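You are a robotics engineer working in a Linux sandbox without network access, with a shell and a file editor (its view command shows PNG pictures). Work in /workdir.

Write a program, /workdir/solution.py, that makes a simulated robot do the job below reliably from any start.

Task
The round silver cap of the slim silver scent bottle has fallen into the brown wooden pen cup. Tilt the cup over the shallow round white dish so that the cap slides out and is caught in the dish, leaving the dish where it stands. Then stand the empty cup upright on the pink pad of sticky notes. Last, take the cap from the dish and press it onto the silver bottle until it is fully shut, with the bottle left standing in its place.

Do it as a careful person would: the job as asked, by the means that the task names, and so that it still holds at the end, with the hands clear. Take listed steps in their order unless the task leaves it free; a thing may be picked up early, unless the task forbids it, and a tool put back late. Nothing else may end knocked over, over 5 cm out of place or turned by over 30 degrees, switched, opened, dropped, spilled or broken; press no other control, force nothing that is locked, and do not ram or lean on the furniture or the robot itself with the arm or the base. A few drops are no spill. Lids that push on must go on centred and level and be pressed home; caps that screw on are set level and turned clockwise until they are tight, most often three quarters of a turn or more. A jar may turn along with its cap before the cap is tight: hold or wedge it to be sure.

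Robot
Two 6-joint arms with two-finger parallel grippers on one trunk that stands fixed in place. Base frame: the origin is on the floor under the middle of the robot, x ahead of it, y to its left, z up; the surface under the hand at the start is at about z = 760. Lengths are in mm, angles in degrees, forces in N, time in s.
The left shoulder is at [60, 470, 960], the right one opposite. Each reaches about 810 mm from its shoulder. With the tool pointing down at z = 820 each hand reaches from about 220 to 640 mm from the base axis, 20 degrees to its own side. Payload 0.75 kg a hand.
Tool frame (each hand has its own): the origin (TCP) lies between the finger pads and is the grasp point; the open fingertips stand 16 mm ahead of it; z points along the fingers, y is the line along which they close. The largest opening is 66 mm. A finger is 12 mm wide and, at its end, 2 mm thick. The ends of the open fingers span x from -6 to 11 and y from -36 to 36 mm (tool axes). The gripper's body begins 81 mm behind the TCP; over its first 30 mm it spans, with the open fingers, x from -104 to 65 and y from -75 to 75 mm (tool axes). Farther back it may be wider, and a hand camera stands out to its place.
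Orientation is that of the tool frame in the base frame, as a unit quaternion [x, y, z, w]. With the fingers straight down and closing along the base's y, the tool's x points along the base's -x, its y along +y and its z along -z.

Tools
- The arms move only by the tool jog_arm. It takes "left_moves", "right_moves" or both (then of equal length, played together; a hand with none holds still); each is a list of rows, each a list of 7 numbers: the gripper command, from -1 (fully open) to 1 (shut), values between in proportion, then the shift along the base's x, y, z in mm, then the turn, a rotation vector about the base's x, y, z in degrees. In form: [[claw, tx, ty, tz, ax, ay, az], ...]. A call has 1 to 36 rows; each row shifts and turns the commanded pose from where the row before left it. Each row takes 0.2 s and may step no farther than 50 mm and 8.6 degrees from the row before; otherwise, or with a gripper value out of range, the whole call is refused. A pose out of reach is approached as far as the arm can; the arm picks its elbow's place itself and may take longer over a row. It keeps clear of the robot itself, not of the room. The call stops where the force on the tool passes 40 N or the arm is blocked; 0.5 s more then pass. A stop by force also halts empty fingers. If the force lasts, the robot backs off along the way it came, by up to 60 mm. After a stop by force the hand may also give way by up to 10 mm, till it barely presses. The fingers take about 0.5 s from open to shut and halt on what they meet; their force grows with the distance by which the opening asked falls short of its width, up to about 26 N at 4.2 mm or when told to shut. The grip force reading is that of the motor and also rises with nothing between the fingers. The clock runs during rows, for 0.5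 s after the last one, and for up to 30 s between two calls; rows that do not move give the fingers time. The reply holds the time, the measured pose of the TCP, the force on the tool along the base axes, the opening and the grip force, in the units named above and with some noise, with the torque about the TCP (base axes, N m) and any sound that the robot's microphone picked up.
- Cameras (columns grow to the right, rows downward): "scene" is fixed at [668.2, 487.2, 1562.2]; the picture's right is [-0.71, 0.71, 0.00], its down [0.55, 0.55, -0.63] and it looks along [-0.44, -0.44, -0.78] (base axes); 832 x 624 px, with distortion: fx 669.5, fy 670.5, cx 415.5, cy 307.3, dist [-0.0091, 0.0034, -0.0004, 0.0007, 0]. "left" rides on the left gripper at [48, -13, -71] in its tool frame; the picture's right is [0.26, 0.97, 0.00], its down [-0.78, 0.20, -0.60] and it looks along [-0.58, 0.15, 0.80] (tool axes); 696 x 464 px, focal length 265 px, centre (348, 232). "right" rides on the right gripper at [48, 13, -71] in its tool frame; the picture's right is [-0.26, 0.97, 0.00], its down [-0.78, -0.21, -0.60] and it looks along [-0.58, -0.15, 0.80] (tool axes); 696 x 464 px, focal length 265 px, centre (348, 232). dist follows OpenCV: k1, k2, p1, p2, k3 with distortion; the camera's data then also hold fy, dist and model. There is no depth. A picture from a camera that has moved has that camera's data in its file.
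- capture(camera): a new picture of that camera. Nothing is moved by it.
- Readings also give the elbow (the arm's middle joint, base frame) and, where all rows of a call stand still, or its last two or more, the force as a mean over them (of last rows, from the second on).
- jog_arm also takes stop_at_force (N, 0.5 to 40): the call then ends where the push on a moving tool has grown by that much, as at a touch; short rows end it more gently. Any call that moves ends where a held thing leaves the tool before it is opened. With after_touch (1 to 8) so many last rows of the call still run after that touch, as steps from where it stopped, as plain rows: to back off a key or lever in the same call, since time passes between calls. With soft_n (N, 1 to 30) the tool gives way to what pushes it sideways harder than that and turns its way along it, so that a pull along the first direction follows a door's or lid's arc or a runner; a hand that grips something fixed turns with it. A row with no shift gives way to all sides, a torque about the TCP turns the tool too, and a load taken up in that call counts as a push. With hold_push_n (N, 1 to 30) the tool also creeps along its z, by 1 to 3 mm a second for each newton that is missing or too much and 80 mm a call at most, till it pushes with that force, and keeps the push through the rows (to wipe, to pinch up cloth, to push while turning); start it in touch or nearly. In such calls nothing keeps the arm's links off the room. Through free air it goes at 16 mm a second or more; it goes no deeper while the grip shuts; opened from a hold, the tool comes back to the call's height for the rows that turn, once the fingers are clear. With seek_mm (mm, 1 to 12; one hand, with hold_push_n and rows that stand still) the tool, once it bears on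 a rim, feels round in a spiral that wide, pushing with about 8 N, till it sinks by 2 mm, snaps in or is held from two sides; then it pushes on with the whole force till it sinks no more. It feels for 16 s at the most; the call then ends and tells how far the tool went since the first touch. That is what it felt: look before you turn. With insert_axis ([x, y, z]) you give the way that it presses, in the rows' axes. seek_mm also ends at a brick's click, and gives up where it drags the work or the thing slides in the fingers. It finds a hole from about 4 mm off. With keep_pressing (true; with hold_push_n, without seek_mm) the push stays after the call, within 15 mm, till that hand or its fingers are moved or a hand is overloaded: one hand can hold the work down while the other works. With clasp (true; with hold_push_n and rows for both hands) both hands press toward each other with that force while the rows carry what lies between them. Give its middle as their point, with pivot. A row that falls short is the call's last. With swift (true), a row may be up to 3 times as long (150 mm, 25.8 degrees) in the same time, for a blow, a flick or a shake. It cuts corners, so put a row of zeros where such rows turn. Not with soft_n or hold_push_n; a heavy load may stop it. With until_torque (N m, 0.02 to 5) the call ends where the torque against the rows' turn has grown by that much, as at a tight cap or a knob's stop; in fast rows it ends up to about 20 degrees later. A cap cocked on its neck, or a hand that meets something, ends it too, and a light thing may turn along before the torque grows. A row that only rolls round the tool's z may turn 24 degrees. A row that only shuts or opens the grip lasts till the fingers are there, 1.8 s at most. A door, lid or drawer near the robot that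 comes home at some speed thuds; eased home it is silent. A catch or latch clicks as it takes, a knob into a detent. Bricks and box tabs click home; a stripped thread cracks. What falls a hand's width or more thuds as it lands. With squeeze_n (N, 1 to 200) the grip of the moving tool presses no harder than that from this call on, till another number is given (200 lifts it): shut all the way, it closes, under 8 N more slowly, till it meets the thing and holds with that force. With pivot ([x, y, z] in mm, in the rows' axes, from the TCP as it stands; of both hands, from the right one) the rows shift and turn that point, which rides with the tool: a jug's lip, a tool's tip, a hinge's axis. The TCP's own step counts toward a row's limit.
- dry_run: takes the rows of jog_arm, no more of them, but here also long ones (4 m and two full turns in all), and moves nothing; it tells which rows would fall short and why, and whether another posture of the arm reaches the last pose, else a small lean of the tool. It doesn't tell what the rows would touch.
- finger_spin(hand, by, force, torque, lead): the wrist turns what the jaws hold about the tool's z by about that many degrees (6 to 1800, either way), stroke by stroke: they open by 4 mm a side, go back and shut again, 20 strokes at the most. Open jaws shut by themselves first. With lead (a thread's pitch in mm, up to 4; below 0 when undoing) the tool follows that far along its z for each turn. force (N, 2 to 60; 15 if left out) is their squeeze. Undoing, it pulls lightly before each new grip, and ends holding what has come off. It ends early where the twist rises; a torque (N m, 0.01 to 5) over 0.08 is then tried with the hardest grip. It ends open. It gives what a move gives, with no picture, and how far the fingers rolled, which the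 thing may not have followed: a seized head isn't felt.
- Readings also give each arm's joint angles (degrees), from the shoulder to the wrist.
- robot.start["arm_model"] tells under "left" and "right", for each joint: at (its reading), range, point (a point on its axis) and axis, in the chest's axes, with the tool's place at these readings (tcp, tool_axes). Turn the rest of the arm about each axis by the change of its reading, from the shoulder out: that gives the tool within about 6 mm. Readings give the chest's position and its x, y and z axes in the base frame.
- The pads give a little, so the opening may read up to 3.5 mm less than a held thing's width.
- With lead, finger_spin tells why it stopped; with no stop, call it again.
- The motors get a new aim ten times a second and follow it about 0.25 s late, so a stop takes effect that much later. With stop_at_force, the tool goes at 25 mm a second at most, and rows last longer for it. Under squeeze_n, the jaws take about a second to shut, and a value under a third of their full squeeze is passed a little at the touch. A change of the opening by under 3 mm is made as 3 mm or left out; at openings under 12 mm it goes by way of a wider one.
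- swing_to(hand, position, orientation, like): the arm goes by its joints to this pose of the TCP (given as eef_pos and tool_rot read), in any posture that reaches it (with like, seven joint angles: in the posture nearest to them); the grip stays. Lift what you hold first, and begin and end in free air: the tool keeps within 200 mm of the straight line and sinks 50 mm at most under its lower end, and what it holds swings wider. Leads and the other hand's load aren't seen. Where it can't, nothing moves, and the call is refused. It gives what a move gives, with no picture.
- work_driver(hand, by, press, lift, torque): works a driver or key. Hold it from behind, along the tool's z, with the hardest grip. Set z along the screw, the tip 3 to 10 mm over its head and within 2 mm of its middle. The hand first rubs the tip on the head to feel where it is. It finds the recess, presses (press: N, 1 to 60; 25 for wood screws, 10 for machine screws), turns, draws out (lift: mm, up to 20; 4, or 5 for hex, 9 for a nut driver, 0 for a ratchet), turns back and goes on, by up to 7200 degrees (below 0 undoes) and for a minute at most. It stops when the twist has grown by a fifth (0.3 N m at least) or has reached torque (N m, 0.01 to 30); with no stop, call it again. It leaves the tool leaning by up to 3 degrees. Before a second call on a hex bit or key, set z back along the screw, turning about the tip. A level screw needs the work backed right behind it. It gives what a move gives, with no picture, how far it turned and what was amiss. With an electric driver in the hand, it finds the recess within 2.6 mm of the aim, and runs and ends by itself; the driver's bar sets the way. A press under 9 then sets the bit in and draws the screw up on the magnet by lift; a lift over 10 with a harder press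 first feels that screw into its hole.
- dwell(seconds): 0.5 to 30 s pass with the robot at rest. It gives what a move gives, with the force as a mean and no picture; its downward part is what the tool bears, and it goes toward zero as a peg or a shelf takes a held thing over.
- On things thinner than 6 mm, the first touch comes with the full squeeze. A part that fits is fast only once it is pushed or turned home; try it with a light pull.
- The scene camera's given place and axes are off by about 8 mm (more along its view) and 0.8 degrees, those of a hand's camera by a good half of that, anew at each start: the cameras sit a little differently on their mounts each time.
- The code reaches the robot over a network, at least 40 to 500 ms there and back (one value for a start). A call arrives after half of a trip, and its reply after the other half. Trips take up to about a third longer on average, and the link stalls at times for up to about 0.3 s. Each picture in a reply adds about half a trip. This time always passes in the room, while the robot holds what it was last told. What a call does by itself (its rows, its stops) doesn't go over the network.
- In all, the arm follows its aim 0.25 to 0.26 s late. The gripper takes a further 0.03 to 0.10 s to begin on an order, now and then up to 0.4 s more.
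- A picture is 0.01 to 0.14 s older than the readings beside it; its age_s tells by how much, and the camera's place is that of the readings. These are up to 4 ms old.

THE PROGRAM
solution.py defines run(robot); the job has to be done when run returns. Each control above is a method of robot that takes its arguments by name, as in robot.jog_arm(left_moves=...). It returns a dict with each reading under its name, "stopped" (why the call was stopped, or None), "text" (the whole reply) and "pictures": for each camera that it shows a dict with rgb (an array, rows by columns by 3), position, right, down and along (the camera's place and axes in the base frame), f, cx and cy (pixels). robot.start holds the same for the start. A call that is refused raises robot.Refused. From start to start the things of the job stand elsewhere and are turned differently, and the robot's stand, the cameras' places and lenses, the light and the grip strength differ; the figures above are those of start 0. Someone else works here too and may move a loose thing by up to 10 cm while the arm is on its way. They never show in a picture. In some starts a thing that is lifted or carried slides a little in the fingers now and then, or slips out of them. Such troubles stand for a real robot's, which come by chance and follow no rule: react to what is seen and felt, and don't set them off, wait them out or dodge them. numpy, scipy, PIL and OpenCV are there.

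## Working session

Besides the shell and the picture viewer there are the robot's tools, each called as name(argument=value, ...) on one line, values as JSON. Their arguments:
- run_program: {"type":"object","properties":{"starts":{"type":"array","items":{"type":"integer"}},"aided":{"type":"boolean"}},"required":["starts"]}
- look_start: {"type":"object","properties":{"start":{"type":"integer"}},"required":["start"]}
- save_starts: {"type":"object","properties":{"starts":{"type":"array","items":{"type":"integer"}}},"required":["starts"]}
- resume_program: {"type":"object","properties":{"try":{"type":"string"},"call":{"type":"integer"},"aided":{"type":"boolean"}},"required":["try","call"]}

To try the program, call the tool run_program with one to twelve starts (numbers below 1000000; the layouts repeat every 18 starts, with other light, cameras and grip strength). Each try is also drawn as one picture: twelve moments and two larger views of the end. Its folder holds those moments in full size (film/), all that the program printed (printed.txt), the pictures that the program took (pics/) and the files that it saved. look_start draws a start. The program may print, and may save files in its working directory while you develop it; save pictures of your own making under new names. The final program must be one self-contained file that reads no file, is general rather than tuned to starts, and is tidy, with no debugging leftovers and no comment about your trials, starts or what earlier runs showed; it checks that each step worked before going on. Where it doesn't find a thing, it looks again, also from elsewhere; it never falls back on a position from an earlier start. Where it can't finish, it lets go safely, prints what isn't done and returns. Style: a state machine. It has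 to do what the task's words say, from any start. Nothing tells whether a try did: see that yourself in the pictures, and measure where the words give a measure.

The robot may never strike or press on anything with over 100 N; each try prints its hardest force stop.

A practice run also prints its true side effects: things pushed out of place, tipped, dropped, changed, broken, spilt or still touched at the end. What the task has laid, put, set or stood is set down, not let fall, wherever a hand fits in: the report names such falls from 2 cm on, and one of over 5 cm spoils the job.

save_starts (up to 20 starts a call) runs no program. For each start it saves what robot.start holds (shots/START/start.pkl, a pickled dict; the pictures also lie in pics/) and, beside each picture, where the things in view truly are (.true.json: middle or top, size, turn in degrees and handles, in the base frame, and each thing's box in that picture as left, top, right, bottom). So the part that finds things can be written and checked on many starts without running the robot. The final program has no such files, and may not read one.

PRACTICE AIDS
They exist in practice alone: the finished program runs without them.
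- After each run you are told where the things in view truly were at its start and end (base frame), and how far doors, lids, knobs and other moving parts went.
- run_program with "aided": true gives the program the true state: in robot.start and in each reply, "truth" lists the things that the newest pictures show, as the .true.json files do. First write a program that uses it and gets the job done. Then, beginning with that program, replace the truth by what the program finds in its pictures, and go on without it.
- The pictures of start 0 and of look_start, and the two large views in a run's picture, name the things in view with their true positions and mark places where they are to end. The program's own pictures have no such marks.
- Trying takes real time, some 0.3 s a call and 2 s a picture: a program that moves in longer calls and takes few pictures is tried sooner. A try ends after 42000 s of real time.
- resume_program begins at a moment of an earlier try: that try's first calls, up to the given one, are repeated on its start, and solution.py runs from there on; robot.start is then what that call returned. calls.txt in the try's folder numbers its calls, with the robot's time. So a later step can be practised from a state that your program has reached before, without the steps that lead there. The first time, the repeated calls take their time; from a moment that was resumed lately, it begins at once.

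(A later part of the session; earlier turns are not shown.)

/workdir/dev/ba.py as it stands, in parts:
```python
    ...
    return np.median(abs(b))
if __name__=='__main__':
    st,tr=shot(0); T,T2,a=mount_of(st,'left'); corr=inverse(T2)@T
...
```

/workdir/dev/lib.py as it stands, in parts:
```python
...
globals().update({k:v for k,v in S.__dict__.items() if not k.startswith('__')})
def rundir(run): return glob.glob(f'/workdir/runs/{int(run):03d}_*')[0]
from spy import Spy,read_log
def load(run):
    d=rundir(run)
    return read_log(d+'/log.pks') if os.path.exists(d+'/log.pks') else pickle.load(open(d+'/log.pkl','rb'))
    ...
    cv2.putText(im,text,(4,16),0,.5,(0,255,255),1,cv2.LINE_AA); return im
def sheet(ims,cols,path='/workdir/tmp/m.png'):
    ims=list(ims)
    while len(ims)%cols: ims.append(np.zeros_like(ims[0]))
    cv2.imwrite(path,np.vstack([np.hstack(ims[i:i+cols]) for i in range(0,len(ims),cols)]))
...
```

```bash
cd /workdir && cat > dev/mont.py <<'E'
from lib import *
def grid(ims,cols,w=660):
    out=[]
    for im in ims:
        s=min(w/im.shape[1],w*2/3/im.shape[0]); t=cv2.resize(im,None,fx=s,fy=s,interpolation=cv2.INTER_AREA if s<1 else cv2.INTER_CUBIC)
        c=np.zeros((int(w*2/3)+1,w+1,3),np.uint8); c[:t.shape[0],:t.shape[1]]=t; out.append(c)
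    while len(out)%cols: out.append(np.zeros_like(out[0]))
    return np.vstack([np.hstack(out[i:i+cols]) for i in range(0,len(out),cols)])
if __name__=='__main__':
    # usage: mont.py cols RUN[_start]:python-filter ...   (filter on i, tag, cam, n)
    cols=int(sys.argv[1]); ims=[]
    for a in sys.argv[2:]:
        r,e=a.split(':',1); L=load(r)
        for i,l in enumerate(L):
            if eval(e,dict(i=i,tag=l['tag'],cam=l['cam'],n=len(L))):
                im=np.ascontiguousarray(l['pic']['rgb'][:,:,::-1]); cv2.putText(im,f"{r} {i} {l['tag']}",(5,22),0,0.8,(0,255,0),2); ims.append(im)
    cv2.imwrite('/workdir/tmp/m.png',grid(ims,cols,min(696,1800//cols)))
E
python3 - <<'E'
s=open('/workdir/dev/lib.py').read()
s=s.replace("def rundir(run): return glob.glob(f'/workdir/runs/{int(run):03d}_*')[0]","def rundir(run):\n    r,_,s=str(run).partition('_'); return glob.glob(f'/workdir/runs/{int(r):03d}_'+(f'start{s}' if s else '*'))[0]")
open('/workdir/dev/lib.py','w').write(s)
E
python3 dev/mont.py 5 "12_0:tag in('tau100','tau122') or tag.startswith('cap') or tag=='clear'" "12_3:tag in('tau100','tau122') or tag.startswith('cap') or tag=='clear'"
```

```text
(no output)
```

View /workdir/tmp/m.png

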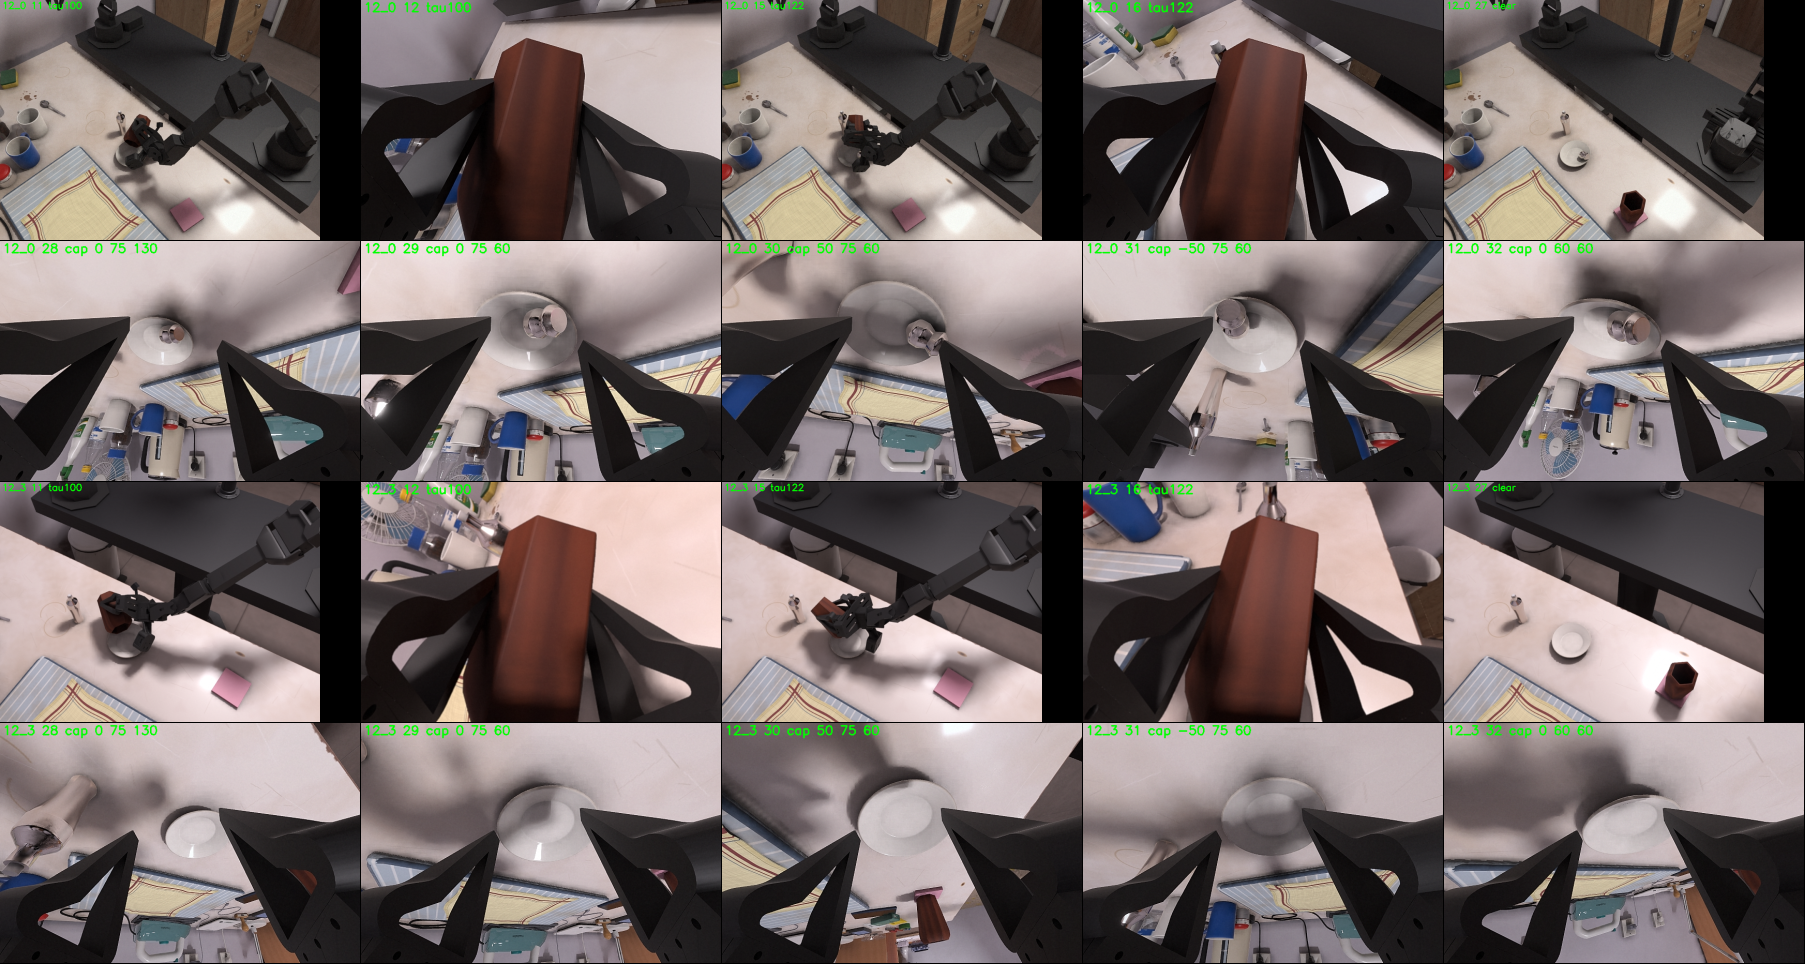

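```bash
cd /workdir && sed -n 20,50p runs/012_start3/calls.txt | cut -c1-150; python3 - <<'E'
import sys; sys.path.insert(0,'dev')
from lib import *
L=load('12_3')
for l in L:
    if l['tag'].startswith('tau'): print(l['tag'],l['cam'],l['call'],l['read']['left_joint angles'])
E
```

```text
20 33.4 s jog_arm
21 34.5 s swing_to
22 36.5 s jog_arm
23 36.6 s capture
24 38.4 s jog_arm
25 40.2 s jog_arm
26 41.6 s jog_arm
27 41.6 s capture
28 41.8 s capture
29 44.1 s jog_arm
30 44.2 s capture
31 46.1 s jog_arm
32 46.1 s capture
33 48.6 s jog_arm
34 48.7 s capture
35 48.9 s capture
36 50.4 s jog_arm
37 50.4 s capture
38 52.1 s jog_arm
39 52.2 s capture
40 52.4 s capture
41 53.7 s jog_arm
42 59.1 s jog_arm
43 59.2 s capture
44 62.9 s jog_arm
45 64.2 s swing_to
46 65.2 s swing_to
47 67.6 s jog_arm
48 67.7 s capture
49 68.0 s capture
50 69.8 s jog_arm
tau100 scene 27 [48.1, 49.7, 0.0, 79.3, 113.7, 31.1, -10.6]
tau100 left 28 [48.1, 49.7, 0.0, 79.3, 113.7, 31.1, -10.6]
tau110 scene 30 [47.2, 50.3, 0.0, 77.2, 110.6, 31.3, 7.7]
tau116 scene 32 [46.4, 50.4, 0.0, 75.6, 107.4, 31.4, 22.4]
tau122 scene 34 [45.1, 50.5, 0.0, 73.8, 103.5, 31.7, 41.7]
tau122 left 35 [45.1, 50.5, 0.0, 73.8, 103.5, 31.7, 41.7]
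tau128 scene 37 [44.2, 50.5, 0.0, 75.7, 113.4, 36.2, 35.6]
tau134 scene 39 [43.0, 50.1, 0.0, 78.9, 121.3, 42.9, 28.4]
tau134 left 40 [43.0, 50.1, 0.0, 78.9, 121.3, 42.9, 28.4]
```

```bash
cd /workdir; ls; ls src dev; wc -l src/*.py; cat src/a_base.py src/b_shapes.py
```

```text
dev
pics
runs
shots
solution.py
src
start0
tmp
dev:
__pycache__
ba.py
boxpnp.py
e1.py
e2.py
e3.py
e4.py
e5.py
e6.py
e7.py
e8.py
g1.py
g2.py
g3.py
g4.py
g5.py
g6.py
g7.py
geo.py
lib.py
mont.py
spy.py
t1.py
t2.py
t3.py
t4.py
t5.py
t6.py
t7.py
t8.py
t9.py
xlib.py

src:
a_base.py
b_shapes.py
c_vision.py
d_arm.py
e_room.py
f_plans.py
g_find.py
h_table.py
  102 src/a_base.py
  147 src/b_shapes.py
  194 src/c_vision.py
  242 src/d_arm.py
   93 src/e_room.py
  111 src/f_plans.py
   77 src/g_find.py
   62 src/h_table.py
 1028 total
"""Pour the scent bottle's cap from the pen cup into the dish, stand the cup on the
sticky notes, and press the cap onto the bottle.

Lengths are in mm and angles in degrees. A pose is a 4 x 4 matrix in the base frame.
A thing's own frame has its origin in the middle of its foot and z along its axis.
"""
import functools
import itertools
import math

import cv2
import numpy as np
from scipy.spatial.transform import Rotation

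TABLE = 760.0
UP = np.array([0.0, 0.0, 1.0])


# ---------------------------------------------------------------- rigid motions

def turn(vector):
    return cv2.Rodrigues(np.radians(np.asarray(vector, float)))[0]


def turn_vector(rotation):
    return Rotation.from_matrix(rotation).as_rotvec(degrees=True)


def about_x(angle):
    c, s = math.cos(math.radians(angle)), math.sin(math.radians(angle))
    return np.array([[1, 0, 0], [0, c, -s], [0, s, c]])


def about_y(angle):
    c, s = math.cos(math.radians(angle)), math.sin(math.radians(angle))
    return np.array([[c, 0, s], [0, 1, 0], [-s, 0, c]])


def about_z(angle):
    c, s = math.cos(math.radians(angle)), math.sin(math.radians(angle))
    return np.array([[c, -s, 0], [s, c, 0], [0, 0, 1]])


def aim(heading, pitch, roll=0.0):
    """Axes whose z has this heading and points down by pitch."""
    return about_z(heading) @ about_y(90 + pitch) @ about_z(roll)


def pose(place=(0, 0, 0), axes=None):
    result = np.eye(4)
    result[:3, 3] = place
    if axes is not None:
        result[:3, :3] = axes
    return result


def inverse(frame):
    return pose(-frame[:3, 3] @ frame[:3, :3], frame[:3, :3].T)


def carry(frame, points):
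    return np.asarray(points, float) @ frame[:3, :3].T + frame[:3, 3]


def shifted(frame, shift):
    return pose(frame[:3, 3] + shift, frame[:3, :3])


def turned(frame, rotation, pivot):
    return pose(pivot + rotation @ (frame[:3, 3] - pivot), rotation @ frame[:3, :3])


def difference(start, end):
    """The shift and the rotation vector that lead from one pose to another."""
    return end[:3, 3] - start[:3, 3], turn_vector(end[:3, :3] @ start[:3, :3].T)


def size(vector):
    return float(np.linalg.norm(vector))


def unit(vector):
    return vector / max(size(vector), 1e-9)


def wrap(angle, period=360.0):
    return (angle + period / 2) % period - period / 2


def heading_of(vector):
    return math.degrees(math.atan2(vector[1], vector[0]))


def angle_between(a, b):
    return math.degrees(math.acos(np.clip(unit(a) @ unit(b), -1, 1)))


def align(a, b):
    """The smallest rotation that takes direction a to direction b."""
    return turn(unit(np.cross(a, b)) * angle_between(a, b))


# ---------------------------------------------------------------- shapes
# outline(eye) gives the edges seen from eye, in the thing's frame: points and tangents.

def line_points(start, end, count):
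    along = (np.arange(count) + 0.5) / count
    return start + (end - start) * along[:, None], np.tile(unit(end - start), (count, 1))


def ring_points(radius, height, count, phase=0.0):
    a = phase + (np.arange(count) + 0.5) * 2 * np.pi / count
    return (np.c_[radius * np.cos(a), radius * np.sin(a), np.full(count, height)],
            np.c_[-np.sin(a), np.cos(a), np.zeros(count)])


def joined(parts):
    return np.vstack([p for p, _ in parts]), np.vstack([t for _, t in parts])


class Shape:
    """profile lists (radius, height) from the foot up; spacing is that of outline points."""

    def __init__(self, profile, spacing):
        self.profile = np.array(profile, float)
        self.spacing = spacing
        self.height = self.profile[-1, 1]
        self.radius = self.profile[:, 0].max()
        self.middle = UP * self.height / 2
        self.hull = np.vstack([ring_points(r, z, 12)[0] for r, z in self.profile])

    def count(self, length):
        return max(1, round(length / self.spacing))

    def distance(self, points):
        """Roughly how far points lie outside the solid."""
        heights = points[..., 2]
        side = np.hypot(points[..., 0], points[..., 1]) - np.interp(heights, self.profile[:, 1], self.profile[:, 0])
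        ends = np.maximum(-heights, heights - self.height)
        return np.where((side > 0) & (ends > 0), np.hypot(side, ends), np.maximum(side, ends))


class Prism(Shape):
    """A convex solid whose sides face along x and at equal steps from there."""

    def __init__(self, profile, spacing, sides, rim):
        super().__init__(profile, spacing)
        self.sides, self.rim = sides, rim
        self.corners = np.array([ring_points(r, z, sides)[0] for r, z in self.profile])
        self.hull = self.corners.reshape(-1, 3)

    def outline(self, eye):
        here, after = self.corners, np.roll(self.corners, -1, axis=1)
        normals = np.cross(after[:-1] - here[:-1], here[1:] - here[:-1])
        facing = np.vstack([[eye[2] < 0] * self.sides, ((eye - here[:-1]) * normals).sum(2) > 0,
                            [eye[2] > self.height] * self.sides])
        edges = [(here[k, j], after[k, j]) for k, j in np.argwhere(facing[:-1] != facing[1:])]
        upright = facing[1:-1] != np.roll(facing[1:-1], 1, axis=1)
        edges += [(here[k, j], here[k + 1, j]) for k, j in np.argwhere(upright)]
        if eye[2] - self.height > 0.15 * size(eye):
            rim = ring_points(self.rim, self.height, self.sides)[0]
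            edges += [(rim[j - 1], rim[j]) for j in range(self.sides) if facing[-2, j - 1]]
        return joined([line_points(a, b, self.count(size(b - a))) for a, b in edges])


class Lathe(Shape):
    """A round solid; creases are the places in the profile that show as rings."""

    def __init__(self, profile, spacing, creases, sparse_below=0.0):
        super().__init__(profile, spacing)
        self.creases, self.sparse_below = creases, sparse_below

    def outline(self, eye):
        reach, facing = max(math.hypot(eye[0], eye[1]), 1e-6), math.atan2(eye[1], eye[0])
        parts = []
        for (r0, z0), (r1, z1) in zip(self.profile[:-1], self.profile[1:]):
            cosine = (r0 + (r1 - r0) / (z1 - z0) * (eye[2] - z0)) / reach
            if abs(cosine) < 1:
                thinning = 3 if z1 <= self.sparse_below else 1
                count = self.count(math.hypot(r1 - r0, z1 - z0) / thinning)
                for a in (facing - math.acos(cosine), facing + math.acos(cosine)):
                    out = np.array([math.cos(a), math.sin(a), 0])
                    parts.append(line_points(out * r0 + UP * z0, out * r1 + UP * z1, count))
        for radius, height in self.profile[self.creases]:
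            thinning = 3 if height < self.sparse_below else 1
            parts.append(ring_points(radius, height, self.count(2 * np.pi * radius / thinning), facing))
        points, tangents = joined(parts)
        rays = eye - points
        rays /= np.linalg.norm(rays, axis=1)[:, None]
        steps = points[:, None] + rays[:, None] * np.geomspace(0.6, self.height, 20)[None, :, None]
        wall = np.interp(steps[..., 2], self.profile[:, 1], self.profile[:, 0], left=0, right=0)
        seen = ~(np.hypot(steps[..., 0], steps[..., 1]) < wall - 0.1).any(1)
        return points[seen], tangents[seen]


class Bowl(Shape):
    """An open dish: its rim and, where the rim does not hide it, the edge of its floor."""

    def __init__(self, profile, spacing, floor):
        super().__init__(profile, spacing)
        self.floor = floor

    def surface(self, radii):
        return np.interp(radii, [self.floor[0] + 2, self.radius - 1], [8, self.height + 1])

    def distance(self, points):
        radii = np.hypot(points[..., 0], points[..., 1])
        above = points[..., 2] - self.surface(radii)
        side = radii - self.radius - 1
        return np.where(side > 0, np.hypot(side, np.maximum(above, 0)), above * np.interp(radii, [25, 35], [1, 0.8]))

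    def outline(self, eye):
        points, tangents = ring_points(*self.floor, self.count(np.pi * self.floor[0]))
        crossing = points + (eye - points) * (self.height - self.floor[1]) / (eye[2] - self.floor[1])
        seen = (np.hypot(crossing[:, 0], crossing[:, 1]) < self.radius - 4) & (eye[2] > self.height)
        return joined([ring_points(self.radius, self.height, self.count(2 * np.pi * self.radius)),
                       (points[seen], tangents[seen])])


class Fingers:
    """The edges of both fingers near their tips, in the tool's frame."""
    middle = np.array([3.0, 0.0, 16.0])

    def __init__(self, opening):
        half = opening / 2 - 0.1
        tip_front, tip_back = np.array([7.7, half, 16]), np.array([-2.0, half, 16])
        back, outer_tip = np.array([-16.6, half + 4, -25]), np.array([7.7, half + 2.3, 16])
        outer = np.array([14.1, half + 15.3, -15])
        edges = [(tip_front, tip_back, 0.1, 0.9, 8), (tip_back, back, 0.03, 1, 20), (outer_tip, outer, 0.04, 1, 20)]
        points, tangents = joined([line_points(a + (b - a) * s, a + (b - a) * e, n) for a, b, s, e, n in edges])
        wedge = np.array([tip_front, tip_back, outer_tip, tip_back + (back - tip_back) * 2.2,
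                          outer_tip + (outer - outer_tip) * 2.2, [20, half + 3, -52]])
        mirror = np.array([1, -1, 1])
        self.edges = joined([(points, tangents), (points * mirror, tangents * mirror)])
        self.wedges = (wedge, wedge * mirror)

    def outline(self, eye):
        return self.edges


CUP = Prism([(27.8, 0), (38.4, 92.6), (29.3, 105)], 3.5, sides=6, rim=28.2)
PAD = Prism([(53.7, 0), (53.7, 10)], 4.0, sides=4, rim=53.7)
DISH = Bowl([(31, 0), (54, 23)], 4.0, floor=(30, 4))
BOTTLE = Lathe([(13.7, 0), (13.7, 8), (12.6, 35), (14.9, 58), (17.3, 74.2), (15.5, 91.2), (6.4, 101.7),
                (6.4, 113.4), (4.5, 113.5), (4.5, 119)], 1.5, creases=[0, 5, 6, 7, 9], sparse_below=75)
CAP = Lathe([(8.8, 0), (12.2, 5.9), (8.8, 13.8), (12.5, 22), (12, 31), (7.9, 35.5), (1, 38)], 1.5,
            creases=[0, 1, 2, 3, 4])
```

```bash
cd /workdir; cat src/c_vision.py src/d_arm.py
```

```text
# ---------------------------------------------------------------- fitting shapes to pictures

class View:
    """A picture, the pose of its camera, and the pixels that nothing known hides."""

    def __init__(self, picture, camera=None):
        if camera is None:
            axes = np.c_[picture["right"], picture["down"], picture["along"]]
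            camera = pose(picture["position"], Rotation.from_matrix(axes).as_matrix())
        self.camera = camera
        self.focal = np.array([picture["f"], picture.get("fy", picture["f"])])
        self.centre = np.array([picture["cx"], picture["cy"]]) - 0.5
        self.distortion = picture.get("dist")
        self.fixed = self.distortion is not None
        self.image = cv2.GaussianBlur(np.asarray(picture["rgb"], np.float32), (0, 0), 0.8)
        self.free = np.zeros(self.image.shape[:2], np.uint8)
        self.free[3:-3, 3:-3] = 1
        dx, dy = (cv2.Sobel(self.image, cv2.CV_32F, *order) / 8 for order in ((1, 0), (0, 1)))
        self.tensor = np.dstack([(dx * dx - dy * dy).sum(2), 2 * (dx * dy).sum(2), (dx * dx + dy * dy).sum(2)])
        self.grain = 3 * float(np.percentile(self.tensor[..., 2], 35)) + 2.0
        self.fields = {}

    def white(self):
        """The colour of the table, which fills most of the strip in front of the robot."""
        strip = block((280, 520), (-250, 450), (TABLE, TABLE))
        pixels = self.pixels(strip[self.depths(strip) > 40])
        columns, rows = pixels[self.shows(pixels)].round().astype(int).T
        return np.median(self.image[rows, columns] if len(rows) > 20 else self.image.reshape(-1, 3), 0) + 2

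    @property
    def eye(self):
        return self.camera[:3, 3]

    def depths(self, points):
        return (points - self.eye) @ self.camera[:3, 2]

    def pixels(self, points):
        local = (np.asarray(points, float) - self.eye) @ self.camera[:3, :3]
        flat = local[..., :2] / np.maximum(local[..., 2:], 2.0)
        if self.distortion is not None:
            k1, k2, p1, p2, k3 = self.distortion
            x, y = np.clip(flat[..., 0], -2, 2), np.clip(flat[..., 1], -2, 2)
            r2 = x * x + y * y
            gain = 1 + r2 * (k1 + r2 * (k2 + r2 * k3))
            flat = np.stack([x * gain + 2 * p1 * x * y + p2 * (r2 + 2 * x * x),
                             y * gain + p1 * (r2 + 2 * y * y) + 2 * p2 * x * y], -1)
        return self.centre + self.focal * flat

    def ray(self, pixel):
        return unit(self.camera[:3, :3] @ np.r_[(pixel - self.centre) / self.focal, 1])

    def at_height(self, pixel, height):
        ray = self.ray(pixel)
        return self.eye + ray * (height - self.eye[2]) / min(ray[2], -1e-3)

    def region(self, points):
        """The pixels within the convex hull of the points."""
        mask = np.zeros_like(self.free)
        corners = np.clip(self.pixels(points), -8000, 8000).round().astype(np.int32)
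        return cv2.fillConvexPoly(mask, cv2.convexHull(corners), 1)

    def hide(self, points, margin=3):
        self.free[cv2.dilate(self.region(points), np.ones((2 * margin + 1,) * 2, np.uint8)) > 0] = 0
        self.fields = {}

    def shows(self, pixels):
        rows, columns = self.free.shape
        column, row = pixels[:, 0].round().clip(0, columns - 1), pixels[:, 1].round().clip(0, rows - 1)
        return self.free[row.astype(int), column.astype(int)] > 0

    def field(self, blur):
        """Edge directions as doubled angles, near unit length on clear edges of any contrast."""
        if blur not in self.fields:
            energy = cv2.GaussianBlur(self.tensor[..., 2], (0, 0), 2.0)
            field = self.tensor[..., :2] / (0.5 * (self.tensor[..., 2] + energy) + self.grain)[..., None]
            field *= self.free[..., None]
            self.fields[blur] = cv2.GaussianBlur(field, (0, 0), blur) if blur else field
        return self.fields[blur]

    def outline(self, shape, frame):
        """The shape's edge points, their pixels, and their normals in the picture."""
        points, tangents = shape.outline(carry(inverse(frame), self.eye))
        points, tangents = carry(frame, points), tangents @ frame[:3, :3].T
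        ahead = self.depths(points) > 15
        points, tangents = points[ahead], tangents[ahead]
        pixels = self.pixels(points)
        along = self.pixels(points + 0.2 * tangents) - pixels
        along /= np.linalg.norm(along, axis=1)[:, None] + 1e-9
        return points, pixels, np.c_[along[:, 1], -along[:, 0]]

    def nearest_edges(self, pixels, normals, reach):
        """How far along each normal the most likely edge lies, and a weight for it."""
        offsets = np.arange(-reach - 1, reach + 1.01, 0.5)
        lines = pixels[:, None] + normals[:, None] * offsets[None, :, None]
        sideways = np.c_[-normals[:, 1], normals[:, 0]][:, None]
        profile = sum(cv2.remap(self.image, (lines + k * sideways).astype(np.float32), None, cv2.INTER_CUBIC,
                                borderMode=cv2.BORDER_REPLICATE) for k in (-1.3, 0, 1.3)) / 3
        slope = np.linalg.norm(profile[:, 2:] - profile[:, :-2], axis=2)
        before, here, after = slope[:, :-2], slope[:, 1:-1], slope[:, 2:]
        offsets = offsets[2:-2]
        merit = np.sqrt(here) * ((here > before) & (here >= after)) * np.exp(-1.1 * (offsets / reach) ** 2)
        best = np.arange(len(pixels)), merit.argmax(1)
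        a, b, c = before[best], here[best], after[best]
        found = merit[best] > 0
        distance = offsets[best[1]] + found * 0.25 * (a - c) / np.minimum(a - 2 * b + c, -1e-6)
        return distance, found * b * b / (b * b + 4 * self.grain)

    def agreement(self, shape, frame):
        """How well the picture's edges follow the outline (about 0 to 1), and the share in sight."""
        _, pixels, normals = self.outline(shape, frame)
        seen = self.shows(pixels)
        if seen.sum() < 12:
            return 0.0, 0.0
        sampled = cv2.remap(self.field(0), pixels[seen][None].astype(np.float32), None, cv2.INTER_LINEAR)[0]
        return float((sampled * doubled(normals[seen])).sum(1).mean()), float(seen.mean())


def doubled(normals):
    return np.c_[normals[:, 0] ** 2 - normals[:, 1] ** 2, 2 * normals[:, 0] * normals[:, 1]]


def sweep(view, shape, seeds, reach, keep, blur=1.5):
    """Slides each seed's outline over the picture by up to reach pixels; gives the best poses."""
    field = np.pad(view.field(blur), ((2 * reach,) * 2, (2 * reach,) * 2, (0, 0)))
    width = 2 * reach + 1
    peaks = []
    for seed in seeds:
        _, pixels, normals = view.outline(shape, seed)
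        corners = pixels.round().astype(int) + reach
        inside = ((corners >= 0) & (corners + width <= field.shape[1::-1])).all(1)
        if inside.sum() < 12:
            continue
        stride = 1 + inside.sum() // 130
        corners, weights = corners[inside][::stride], doubled(normals[inside][::stride]).astype(np.float32)
        total = np.zeros((width, width), np.float32)
        for (x, y), weight in zip(corners, weights):
            total += cv2.transform(field[y:y + width, x:x + width], weight[None])
        total *= stride / len(pixels)
        middle = carry(seed, shape.middle)
        for _ in range(2):
            _, score, _, spot = cv2.minMaxLoc(total)
            ray = view.ray(view.pixels(middle) + np.array(spot) - reach)
            peaks.append((score, shifted(seed, view.eye + ray * size(middle - view.eye) - middle)))
            cv2.circle(total, spot, 6, -1.0, -1)
    return [frame for _, frame in sorted(peaks, key=lambda peak: -peak[0])[:keep]]


class Prior:
    """Where a shape's middle is expected and how it lies, with spreads along the given axes."""

    def __init__(self, frame, place, tilt, axes=None):
        self.frame = frame
        axes = np.eye(3) if axes is None else axes
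        self.weights = np.zeros((6, 6))
        self.weights[:3, :3] = axes.T / np.broadcast_to(place, 3)[:, None]
        self.weights[3:, 3:] = axes.T / np.broadcast_to(tilt, 3)[:, None]

    def misfit(self, shape, frame):
        """The weighted departure of a pose; a turn about the shape's own axis does not count."""
        lean = turn_vector(align(self.frame[:3, 2], frame[:3, 2]))
        return self.weights @ np.r_[carry(frame, shape.middle) - carry(self.frame, shape.middle), lean]


def refine(views, shape, frame, prior, reaches=(5, 4, 3, 2, 2, 1.5)):
    """Moves a pose until the shape's outline lies on the edges of all views."""
    for reach in reaches:
        middle = carry(frame, shape.middle)
        rows, gaps, weights = [np.zeros((0, 6))], [[]], [[]]
        for view in views:
            points, pixels, normals = view.outline(shape, frame)
            seen = view.shows(pixels)
            if seen.sum() < 8:
                continue
            points, pixels, normals = points[seen], pixels[seen], normals[seen]
            gap, weight = view.nearest_edges(pixels, normals, reach)
            slope = np.stack([((view.pixels(points + step) - pixels) * normals).sum(1) * 10
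                              for step in np.eye(3) / 10], 1)
            rows.append(np.c_[slope, np.radians(np.cross(points - middle, slope))])
            gaps.append(gap)
            weights.append(weight)
        rows, gaps, weights = np.vstack(rows), np.concatenate(gaps), np.concatenate(weights)
        spin = np.r_[0, 0, 0, frame[:3, 2]]
        springs = prior.weights @ (np.eye(6) - np.outer(spin, spin))
        pull = springs.T @ prior.misfit(shape, frame)
        stiffness = springs.T @ springs + np.outer(spin, spin) * (0.03 if isinstance(shape, Prism) else 100)
        step = np.zeros(6)
        for scale in (1.0, 0.5, 0.3, 0.25):
            trust = weights / (1 + ((gaps - rows @ step) / (scale * reach)) ** 2) / (0.5 * reach) ** 2
            step = np.linalg.solve(rows.T @ (rows * trust[:, None]) + stiffness, rows.T @ (trust * gaps) - pull)
        frame = shifted(turned(frame, turn(step[3:]), middle), step[:3])
    return frame


# ---------------------------------------------------------------- the arms

class Setback(Exception):
    """A step did not go as planned."""


def block(xs, ys, zs, spacing=20.0):
    lines = [np.linspace(a, b, 1 + math.ceil(abs(b - a) / spacing)) for a, b in (xs, ys, zs)]
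    return np.array(list(itertools.product(*lines)))


def straight(start, end, pace=15.0):
    """Poses along a straight move, without the first; pace is the mm from one to the next."""
    shift, spin = difference(start, end)
    count = max(1, math.ceil(max(size(shift), 4 * size(spin)) / pace))
    return [pose(start[:3, 3] + shift * k / count, turn(spin * k / count) @ start[:3, :3])
            for k in range(1, count + 1)]


def blend(start, end, pace=2.5):
    """Postures along an even move of all joints, without the first."""
    count = max(1, math.ceil(np.abs((end - start) * [1, 1, 1, 0.4, 0.6, 0.4]).max() / pace))
    return [start + (end - start) * k / count for k in range(1, count + 1)]


class Chain:
    """An arm's geometry. A posture is: waist, shoulder, elbow, forearm roll, wrist, tool roll."""
    UPPER, FOREARM, HAND, CROOK = 305.94, 300.0, 200.0, 11.31
    LOW = np.array([-170, -99, CROOK + 14, -168, -100, -168])
    HIGH = np.array([170, 65, 170, 168, 120, 168])

    def __init__(self, name):
        self.name, self.sign = name, -1 if name == "left" else 1
        self.shoulder = np.array([60.0, -470.0 * self.sign, 960.0])
        self.blocks = [block((-31, 31), (-68, 68), (-105, -72)), block((-104, -50), (-23, 23), (-125, -88), 12),
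                       block((42, 65), (4 * self.sign, 26 * self.sign), (-90, -68)),
                       block((-25, 25), (-35, 35), (-225, -125), 25)]
        self.body = np.vstack(self.blocks)

    def links(self, posture):
        """The elbow, the wrist and the tool's pose."""
        waist = about_z(self.sign * posture[0])
        forearm = waist @ about_y(posture[1] + posture[2])
        elbow = self.shoulder + waist @ about_y(posture[1] + self.CROOK)[:, 2] * self.UPPER
        wrist = elbow + forearm[:, 2] * self.FOREARM
        axes = forearm @ about_z(self.sign * posture[3]) @ about_y(posture[4]) @ about_z(self.sign * posture[5])
        return elbow, wrist, pose(wrist + axes[:, 2] * self.HAND, axes)

    def forward(self, posture):
        return self.links(posture)[2]

    def postures(self, frame, spare=0.0):
        """The postures that reach a pose with at least spare degrees left to every limit."""
        reach = frame[:3, 3] - frame[:3, 2] * self.HAND - self.shoulder
        cosine = (reach @ reach - self.UPPER ** 2 - self.FOREARM ** 2) / (2 * self.UPPER * self.FOREARM)
        if abs(cosine) > 1:
            return []
        bend = math.acos(cosine)
        upper = math.degrees(math.atan2(math.hypot(reach[0], reach[1]), reach[2])
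                             - math.atan2(self.FOREARM * math.sin(bend), self.UPPER + self.FOREARM * cosine))
        waist, bend = heading_of(reach), math.degrees(bend)
        hand = (about_z(waist) @ about_y(upper + bend)).T @ frame[:3, :3]
        wrist = math.degrees(math.acos(min(1.0, max(-1.0, hand[2, 2]))))
        roll, spin = heading_of(hand[:, 2]), heading_of((-hand[2, 0], hand[2, 1]))
        found = [np.array([self.sign * waist, upper - self.CROOK, bend + self.CROOK, self.sign * wrap(roll + flip),
                           wrist * side, self.sign * wrap(spin + flip)]) for flip, side in ((0, 1), (180, -1))]
        return [posture for posture in found if self.leeway(posture) >= spare]

    def leeway(self, posture):
        return min((posture - self.LOW).min(), (self.HIGH - posture).min())

    def posture(self, frame, near, spare=0.0):
        return min(self.postures(frame, spare), key=lambda found: np.abs(found - near).sum(), default=None)

    def trace(self, frames, start, spare=0.0):
        """The postures along a run of poses, or None where the arm cannot follow it smoothly."""
        path = [start]
        for frame in frames:
            posture = self.posture(frame, path[-1], spare)
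            if posture is None or np.abs(posture - path[-1]).max() > 50:
                return None
            path.append(posture)
        return path[1:]

    def radial(self, point):
        return heading_of(point - self.shoulder)


class Arm(Chain):
    """Moves an arm. Friction leaves each joint a dead band, so the commands lead the motion."""
    DEAD_BAND = np.array([0.25, 2.0, 0.6, 0.3, 0.4, 0.3])
    STRAIGHT_WRIST = 8.0

    def __init__(self, rig, name):
        super().__init__(name)
        self.rig, self.claw, self.lead = rig, -1.0, np.zeros(6)
        self.mount = np.eye(4)

    def reading(self, name):
        return self.rig.readings[f"{self.name}_{name}"]

    @property
    def tool(self):
        return pose(self.reading("eef_pos"), Rotation.from_quat(self.reading("tool_rot")).as_matrix())

    @property
    def opening(self):
        return self.reading("gripper_width")

    @property
    def joints(self):
        coarse = np.delete(np.array(self.reading("joint angles"), float), 2)
        fine = self.posture(self.tool, coarse, -30)
        return coarse if fine is None or np.abs(fine - coarse).max() > 4 else fine

    def parts(self):
        """Sets of points whose hulls cover the arm."""
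        elbow, wrist, tool = self.links(self.joints)
        cube = block(*[(-40, 40)] * 3, 80)
        limbs = [np.vstack([cube + a, cube + b]) for a, b in ((self.shoulder, elbow), (elbow, wrist))]
        return limbs + [carry(tool, points) for points in (*self.blocks, *Fingers(self.opening).wedges)]

    def send(self, rows, **options):
        rows = [[float(value) for value in (self.claw, *row)] for row in rows]
        return self.rig.call("jog_arm", **{self.name + "_moves": rows}, **options)

    def drive(self, path, **options):
        """Runs through postures that lie close together. Gives the reason if it was stopped."""
        here = self.joints
        frames = [self.forward(here + self.lead)]
        for before, after in zip([here, *path], path):
            self.lead = np.clip(self.lead + 8 * (after - before), -self.DEAD_BAND / 2, self.DEAD_BAND / 2)
            frames += straight(frames[-1], self.forward(after + self.lead), 30)
        rows = [np.concatenate(difference(a, b)) for a, b in zip(frames, frames[1:])]
        for first in range(0, len(rows), 36):
            stopped = self.send(rows[first:first + 36], **options)
            if stopped:
                return stopped
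        return None

    def swing(self, posture):
        frame, here = self.forward(posture), self.joints
        self.lead = np.sign(posture - here) * self.DEAD_BAND / 2
        return self.rig.call("swing_to", hand=self.name, position=frame[:3, 3].tolist(),
                             orientation=Rotation.from_matrix(frame[:3, :3]).as_quat().tolist(),
                             like=np.insert(posture, 2, 0).tolist())

    def run(self, path):
        """Follows a path of postures, and swings by the joints where the wrist is nearly straight."""
        steps = zip([self.joints, *path], path)
        for kinked, group in itertools.groupby(steps, lambda step: self.is_bent(*step)):
            part = [after for _, after in group]
            for piece in [part] if kinked else [part[k:k + 6] for k in range(0, len(part), 6)]:
                stopped = self.drive(piece) if kinked else self.swing(piece[-1])
                if stopped:
                    raise Setback(f"the {self.name} arm was stopped ({stopped})")
                if size(self.tool[:3, 3] - self.forward(piece[-1])[:3, 3]) > 45:
                    raise Setback(f"the {self.name} arm fell short of its aim")

    def is_bent(self, before, after):
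        return before[4] * after[4] > 0 and min(abs(before[4]), abs(after[4])) > self.STRAIGHT_WRIST

    def line(self, frame, pace=15.0):
        path = self.trace(straight(self.tool, frame, pace), self.joints, -4)
        if path is None:
            raise Setback(f"the {self.name} arm cannot make a straight move")
        return path

    def move(self, frame, pace=15.0, within=None):
        """Goes straight to a pose; with within, it then corrects until it is that near."""
        stopped = self.drive(self.line(frame, pace))
        if stopped:
            raise Setback(f"the {self.name} arm was stopped ({stopped})")
        if within:
            self.settle(frame, within)

    def settle(self, frame, within):
        for _ in range(8):
            here = self.joints
            shift, spin = difference(self.tool, frame)
            if size(shift) < within and size(spin) < 0.8 + within / 2:
                return
            step = 0.85 * self.correction(here, shift, spin)
            lead = self.lead
            if self.drive([here + step]):
                raise Setback(f"the {self.name} arm was stopped while it settled")
            lost = step + self.lead - lead - (self.joints - here)
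            self.lead = np.clip(lead + lost, -self.DEAD_BAND / 2, self.DEAD_BAND / 2)

    def correction(self, posture, shift, spin):
        """A small step of the joints that spares the sticky shoulder and puts place before turn."""
        start, weights = self.forward(posture), np.array([1, 1, 1, 0.7, 0.7, 0.7])
        slopes = np.array([np.concatenate(difference(start, self.forward(posture + step))) * 100 * weights
                           for step in np.eye(6) / 100]).T
        wanted = np.r_[shift, spin] * weights
        for reluctance in (0.05, 1e4):
            step = np.linalg.solve(slopes.T @ slopes + np.diag([0.05, reluctance, 0.05, 0.05, 0.05, 0.05]),
                                   slopes.T @ wanted)
            if abs(step[1]) > 0.3:
                break
        return step

    def grip(self, opening, **options):
        self.claw = 1 - opening / 33
        self.send([np.zeros(6)] * 3, **options)

    def look(self):
        view = View(self.rig.picture(self.name))
        tool = self.tool
        view.camera = tool @ self.mount @ inverse(tool) @ view.camera
        for wedge in Fingers(self.opening).wedges:
            view.hide(carry(tool, wedge))
        return view

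    def calibrate(self, picture):
        """Finds how the camera sits on its mount from where it shows the fingers."""
        view, tool, fingers = View(picture), self.tool, Fingers(self.opening)
        seeds = [shifted(tool, depth * unit(tool[:3, 3] - view.eye)) for depth in range(-9, 10, 3)]
        fits = [refine([view], fingers, seed, Prior(tool, 5, 0.5)) for seed in sweep(view, fingers, seeds, 35, 3)]
        best = max(fits, key=lambda fit: view.agreement(fingers, fit)[0])
        self.mount = inverse(best) @ tool
        return view.agreement(fingers, best)[0]


class Rig:
    """The robot and its latest readings."""

    def __init__(self, robot):
        self.robot, self.readings = robot, robot.start
        self.arms = [Arm(self, "left"), Arm(self, "right")]

    def call(self, control, **arguments):
        try:
            self.readings = getattr(self.robot, control)(**arguments)
        except self.robot.Refused as refusal:
            raise Setback(f"{control} was refused ({refusal})") from refusal
        return self.readings["stopped"]

    def picture(self, camera):
        return self.robot.capture(camera=camera)["pictures"][camera]
```

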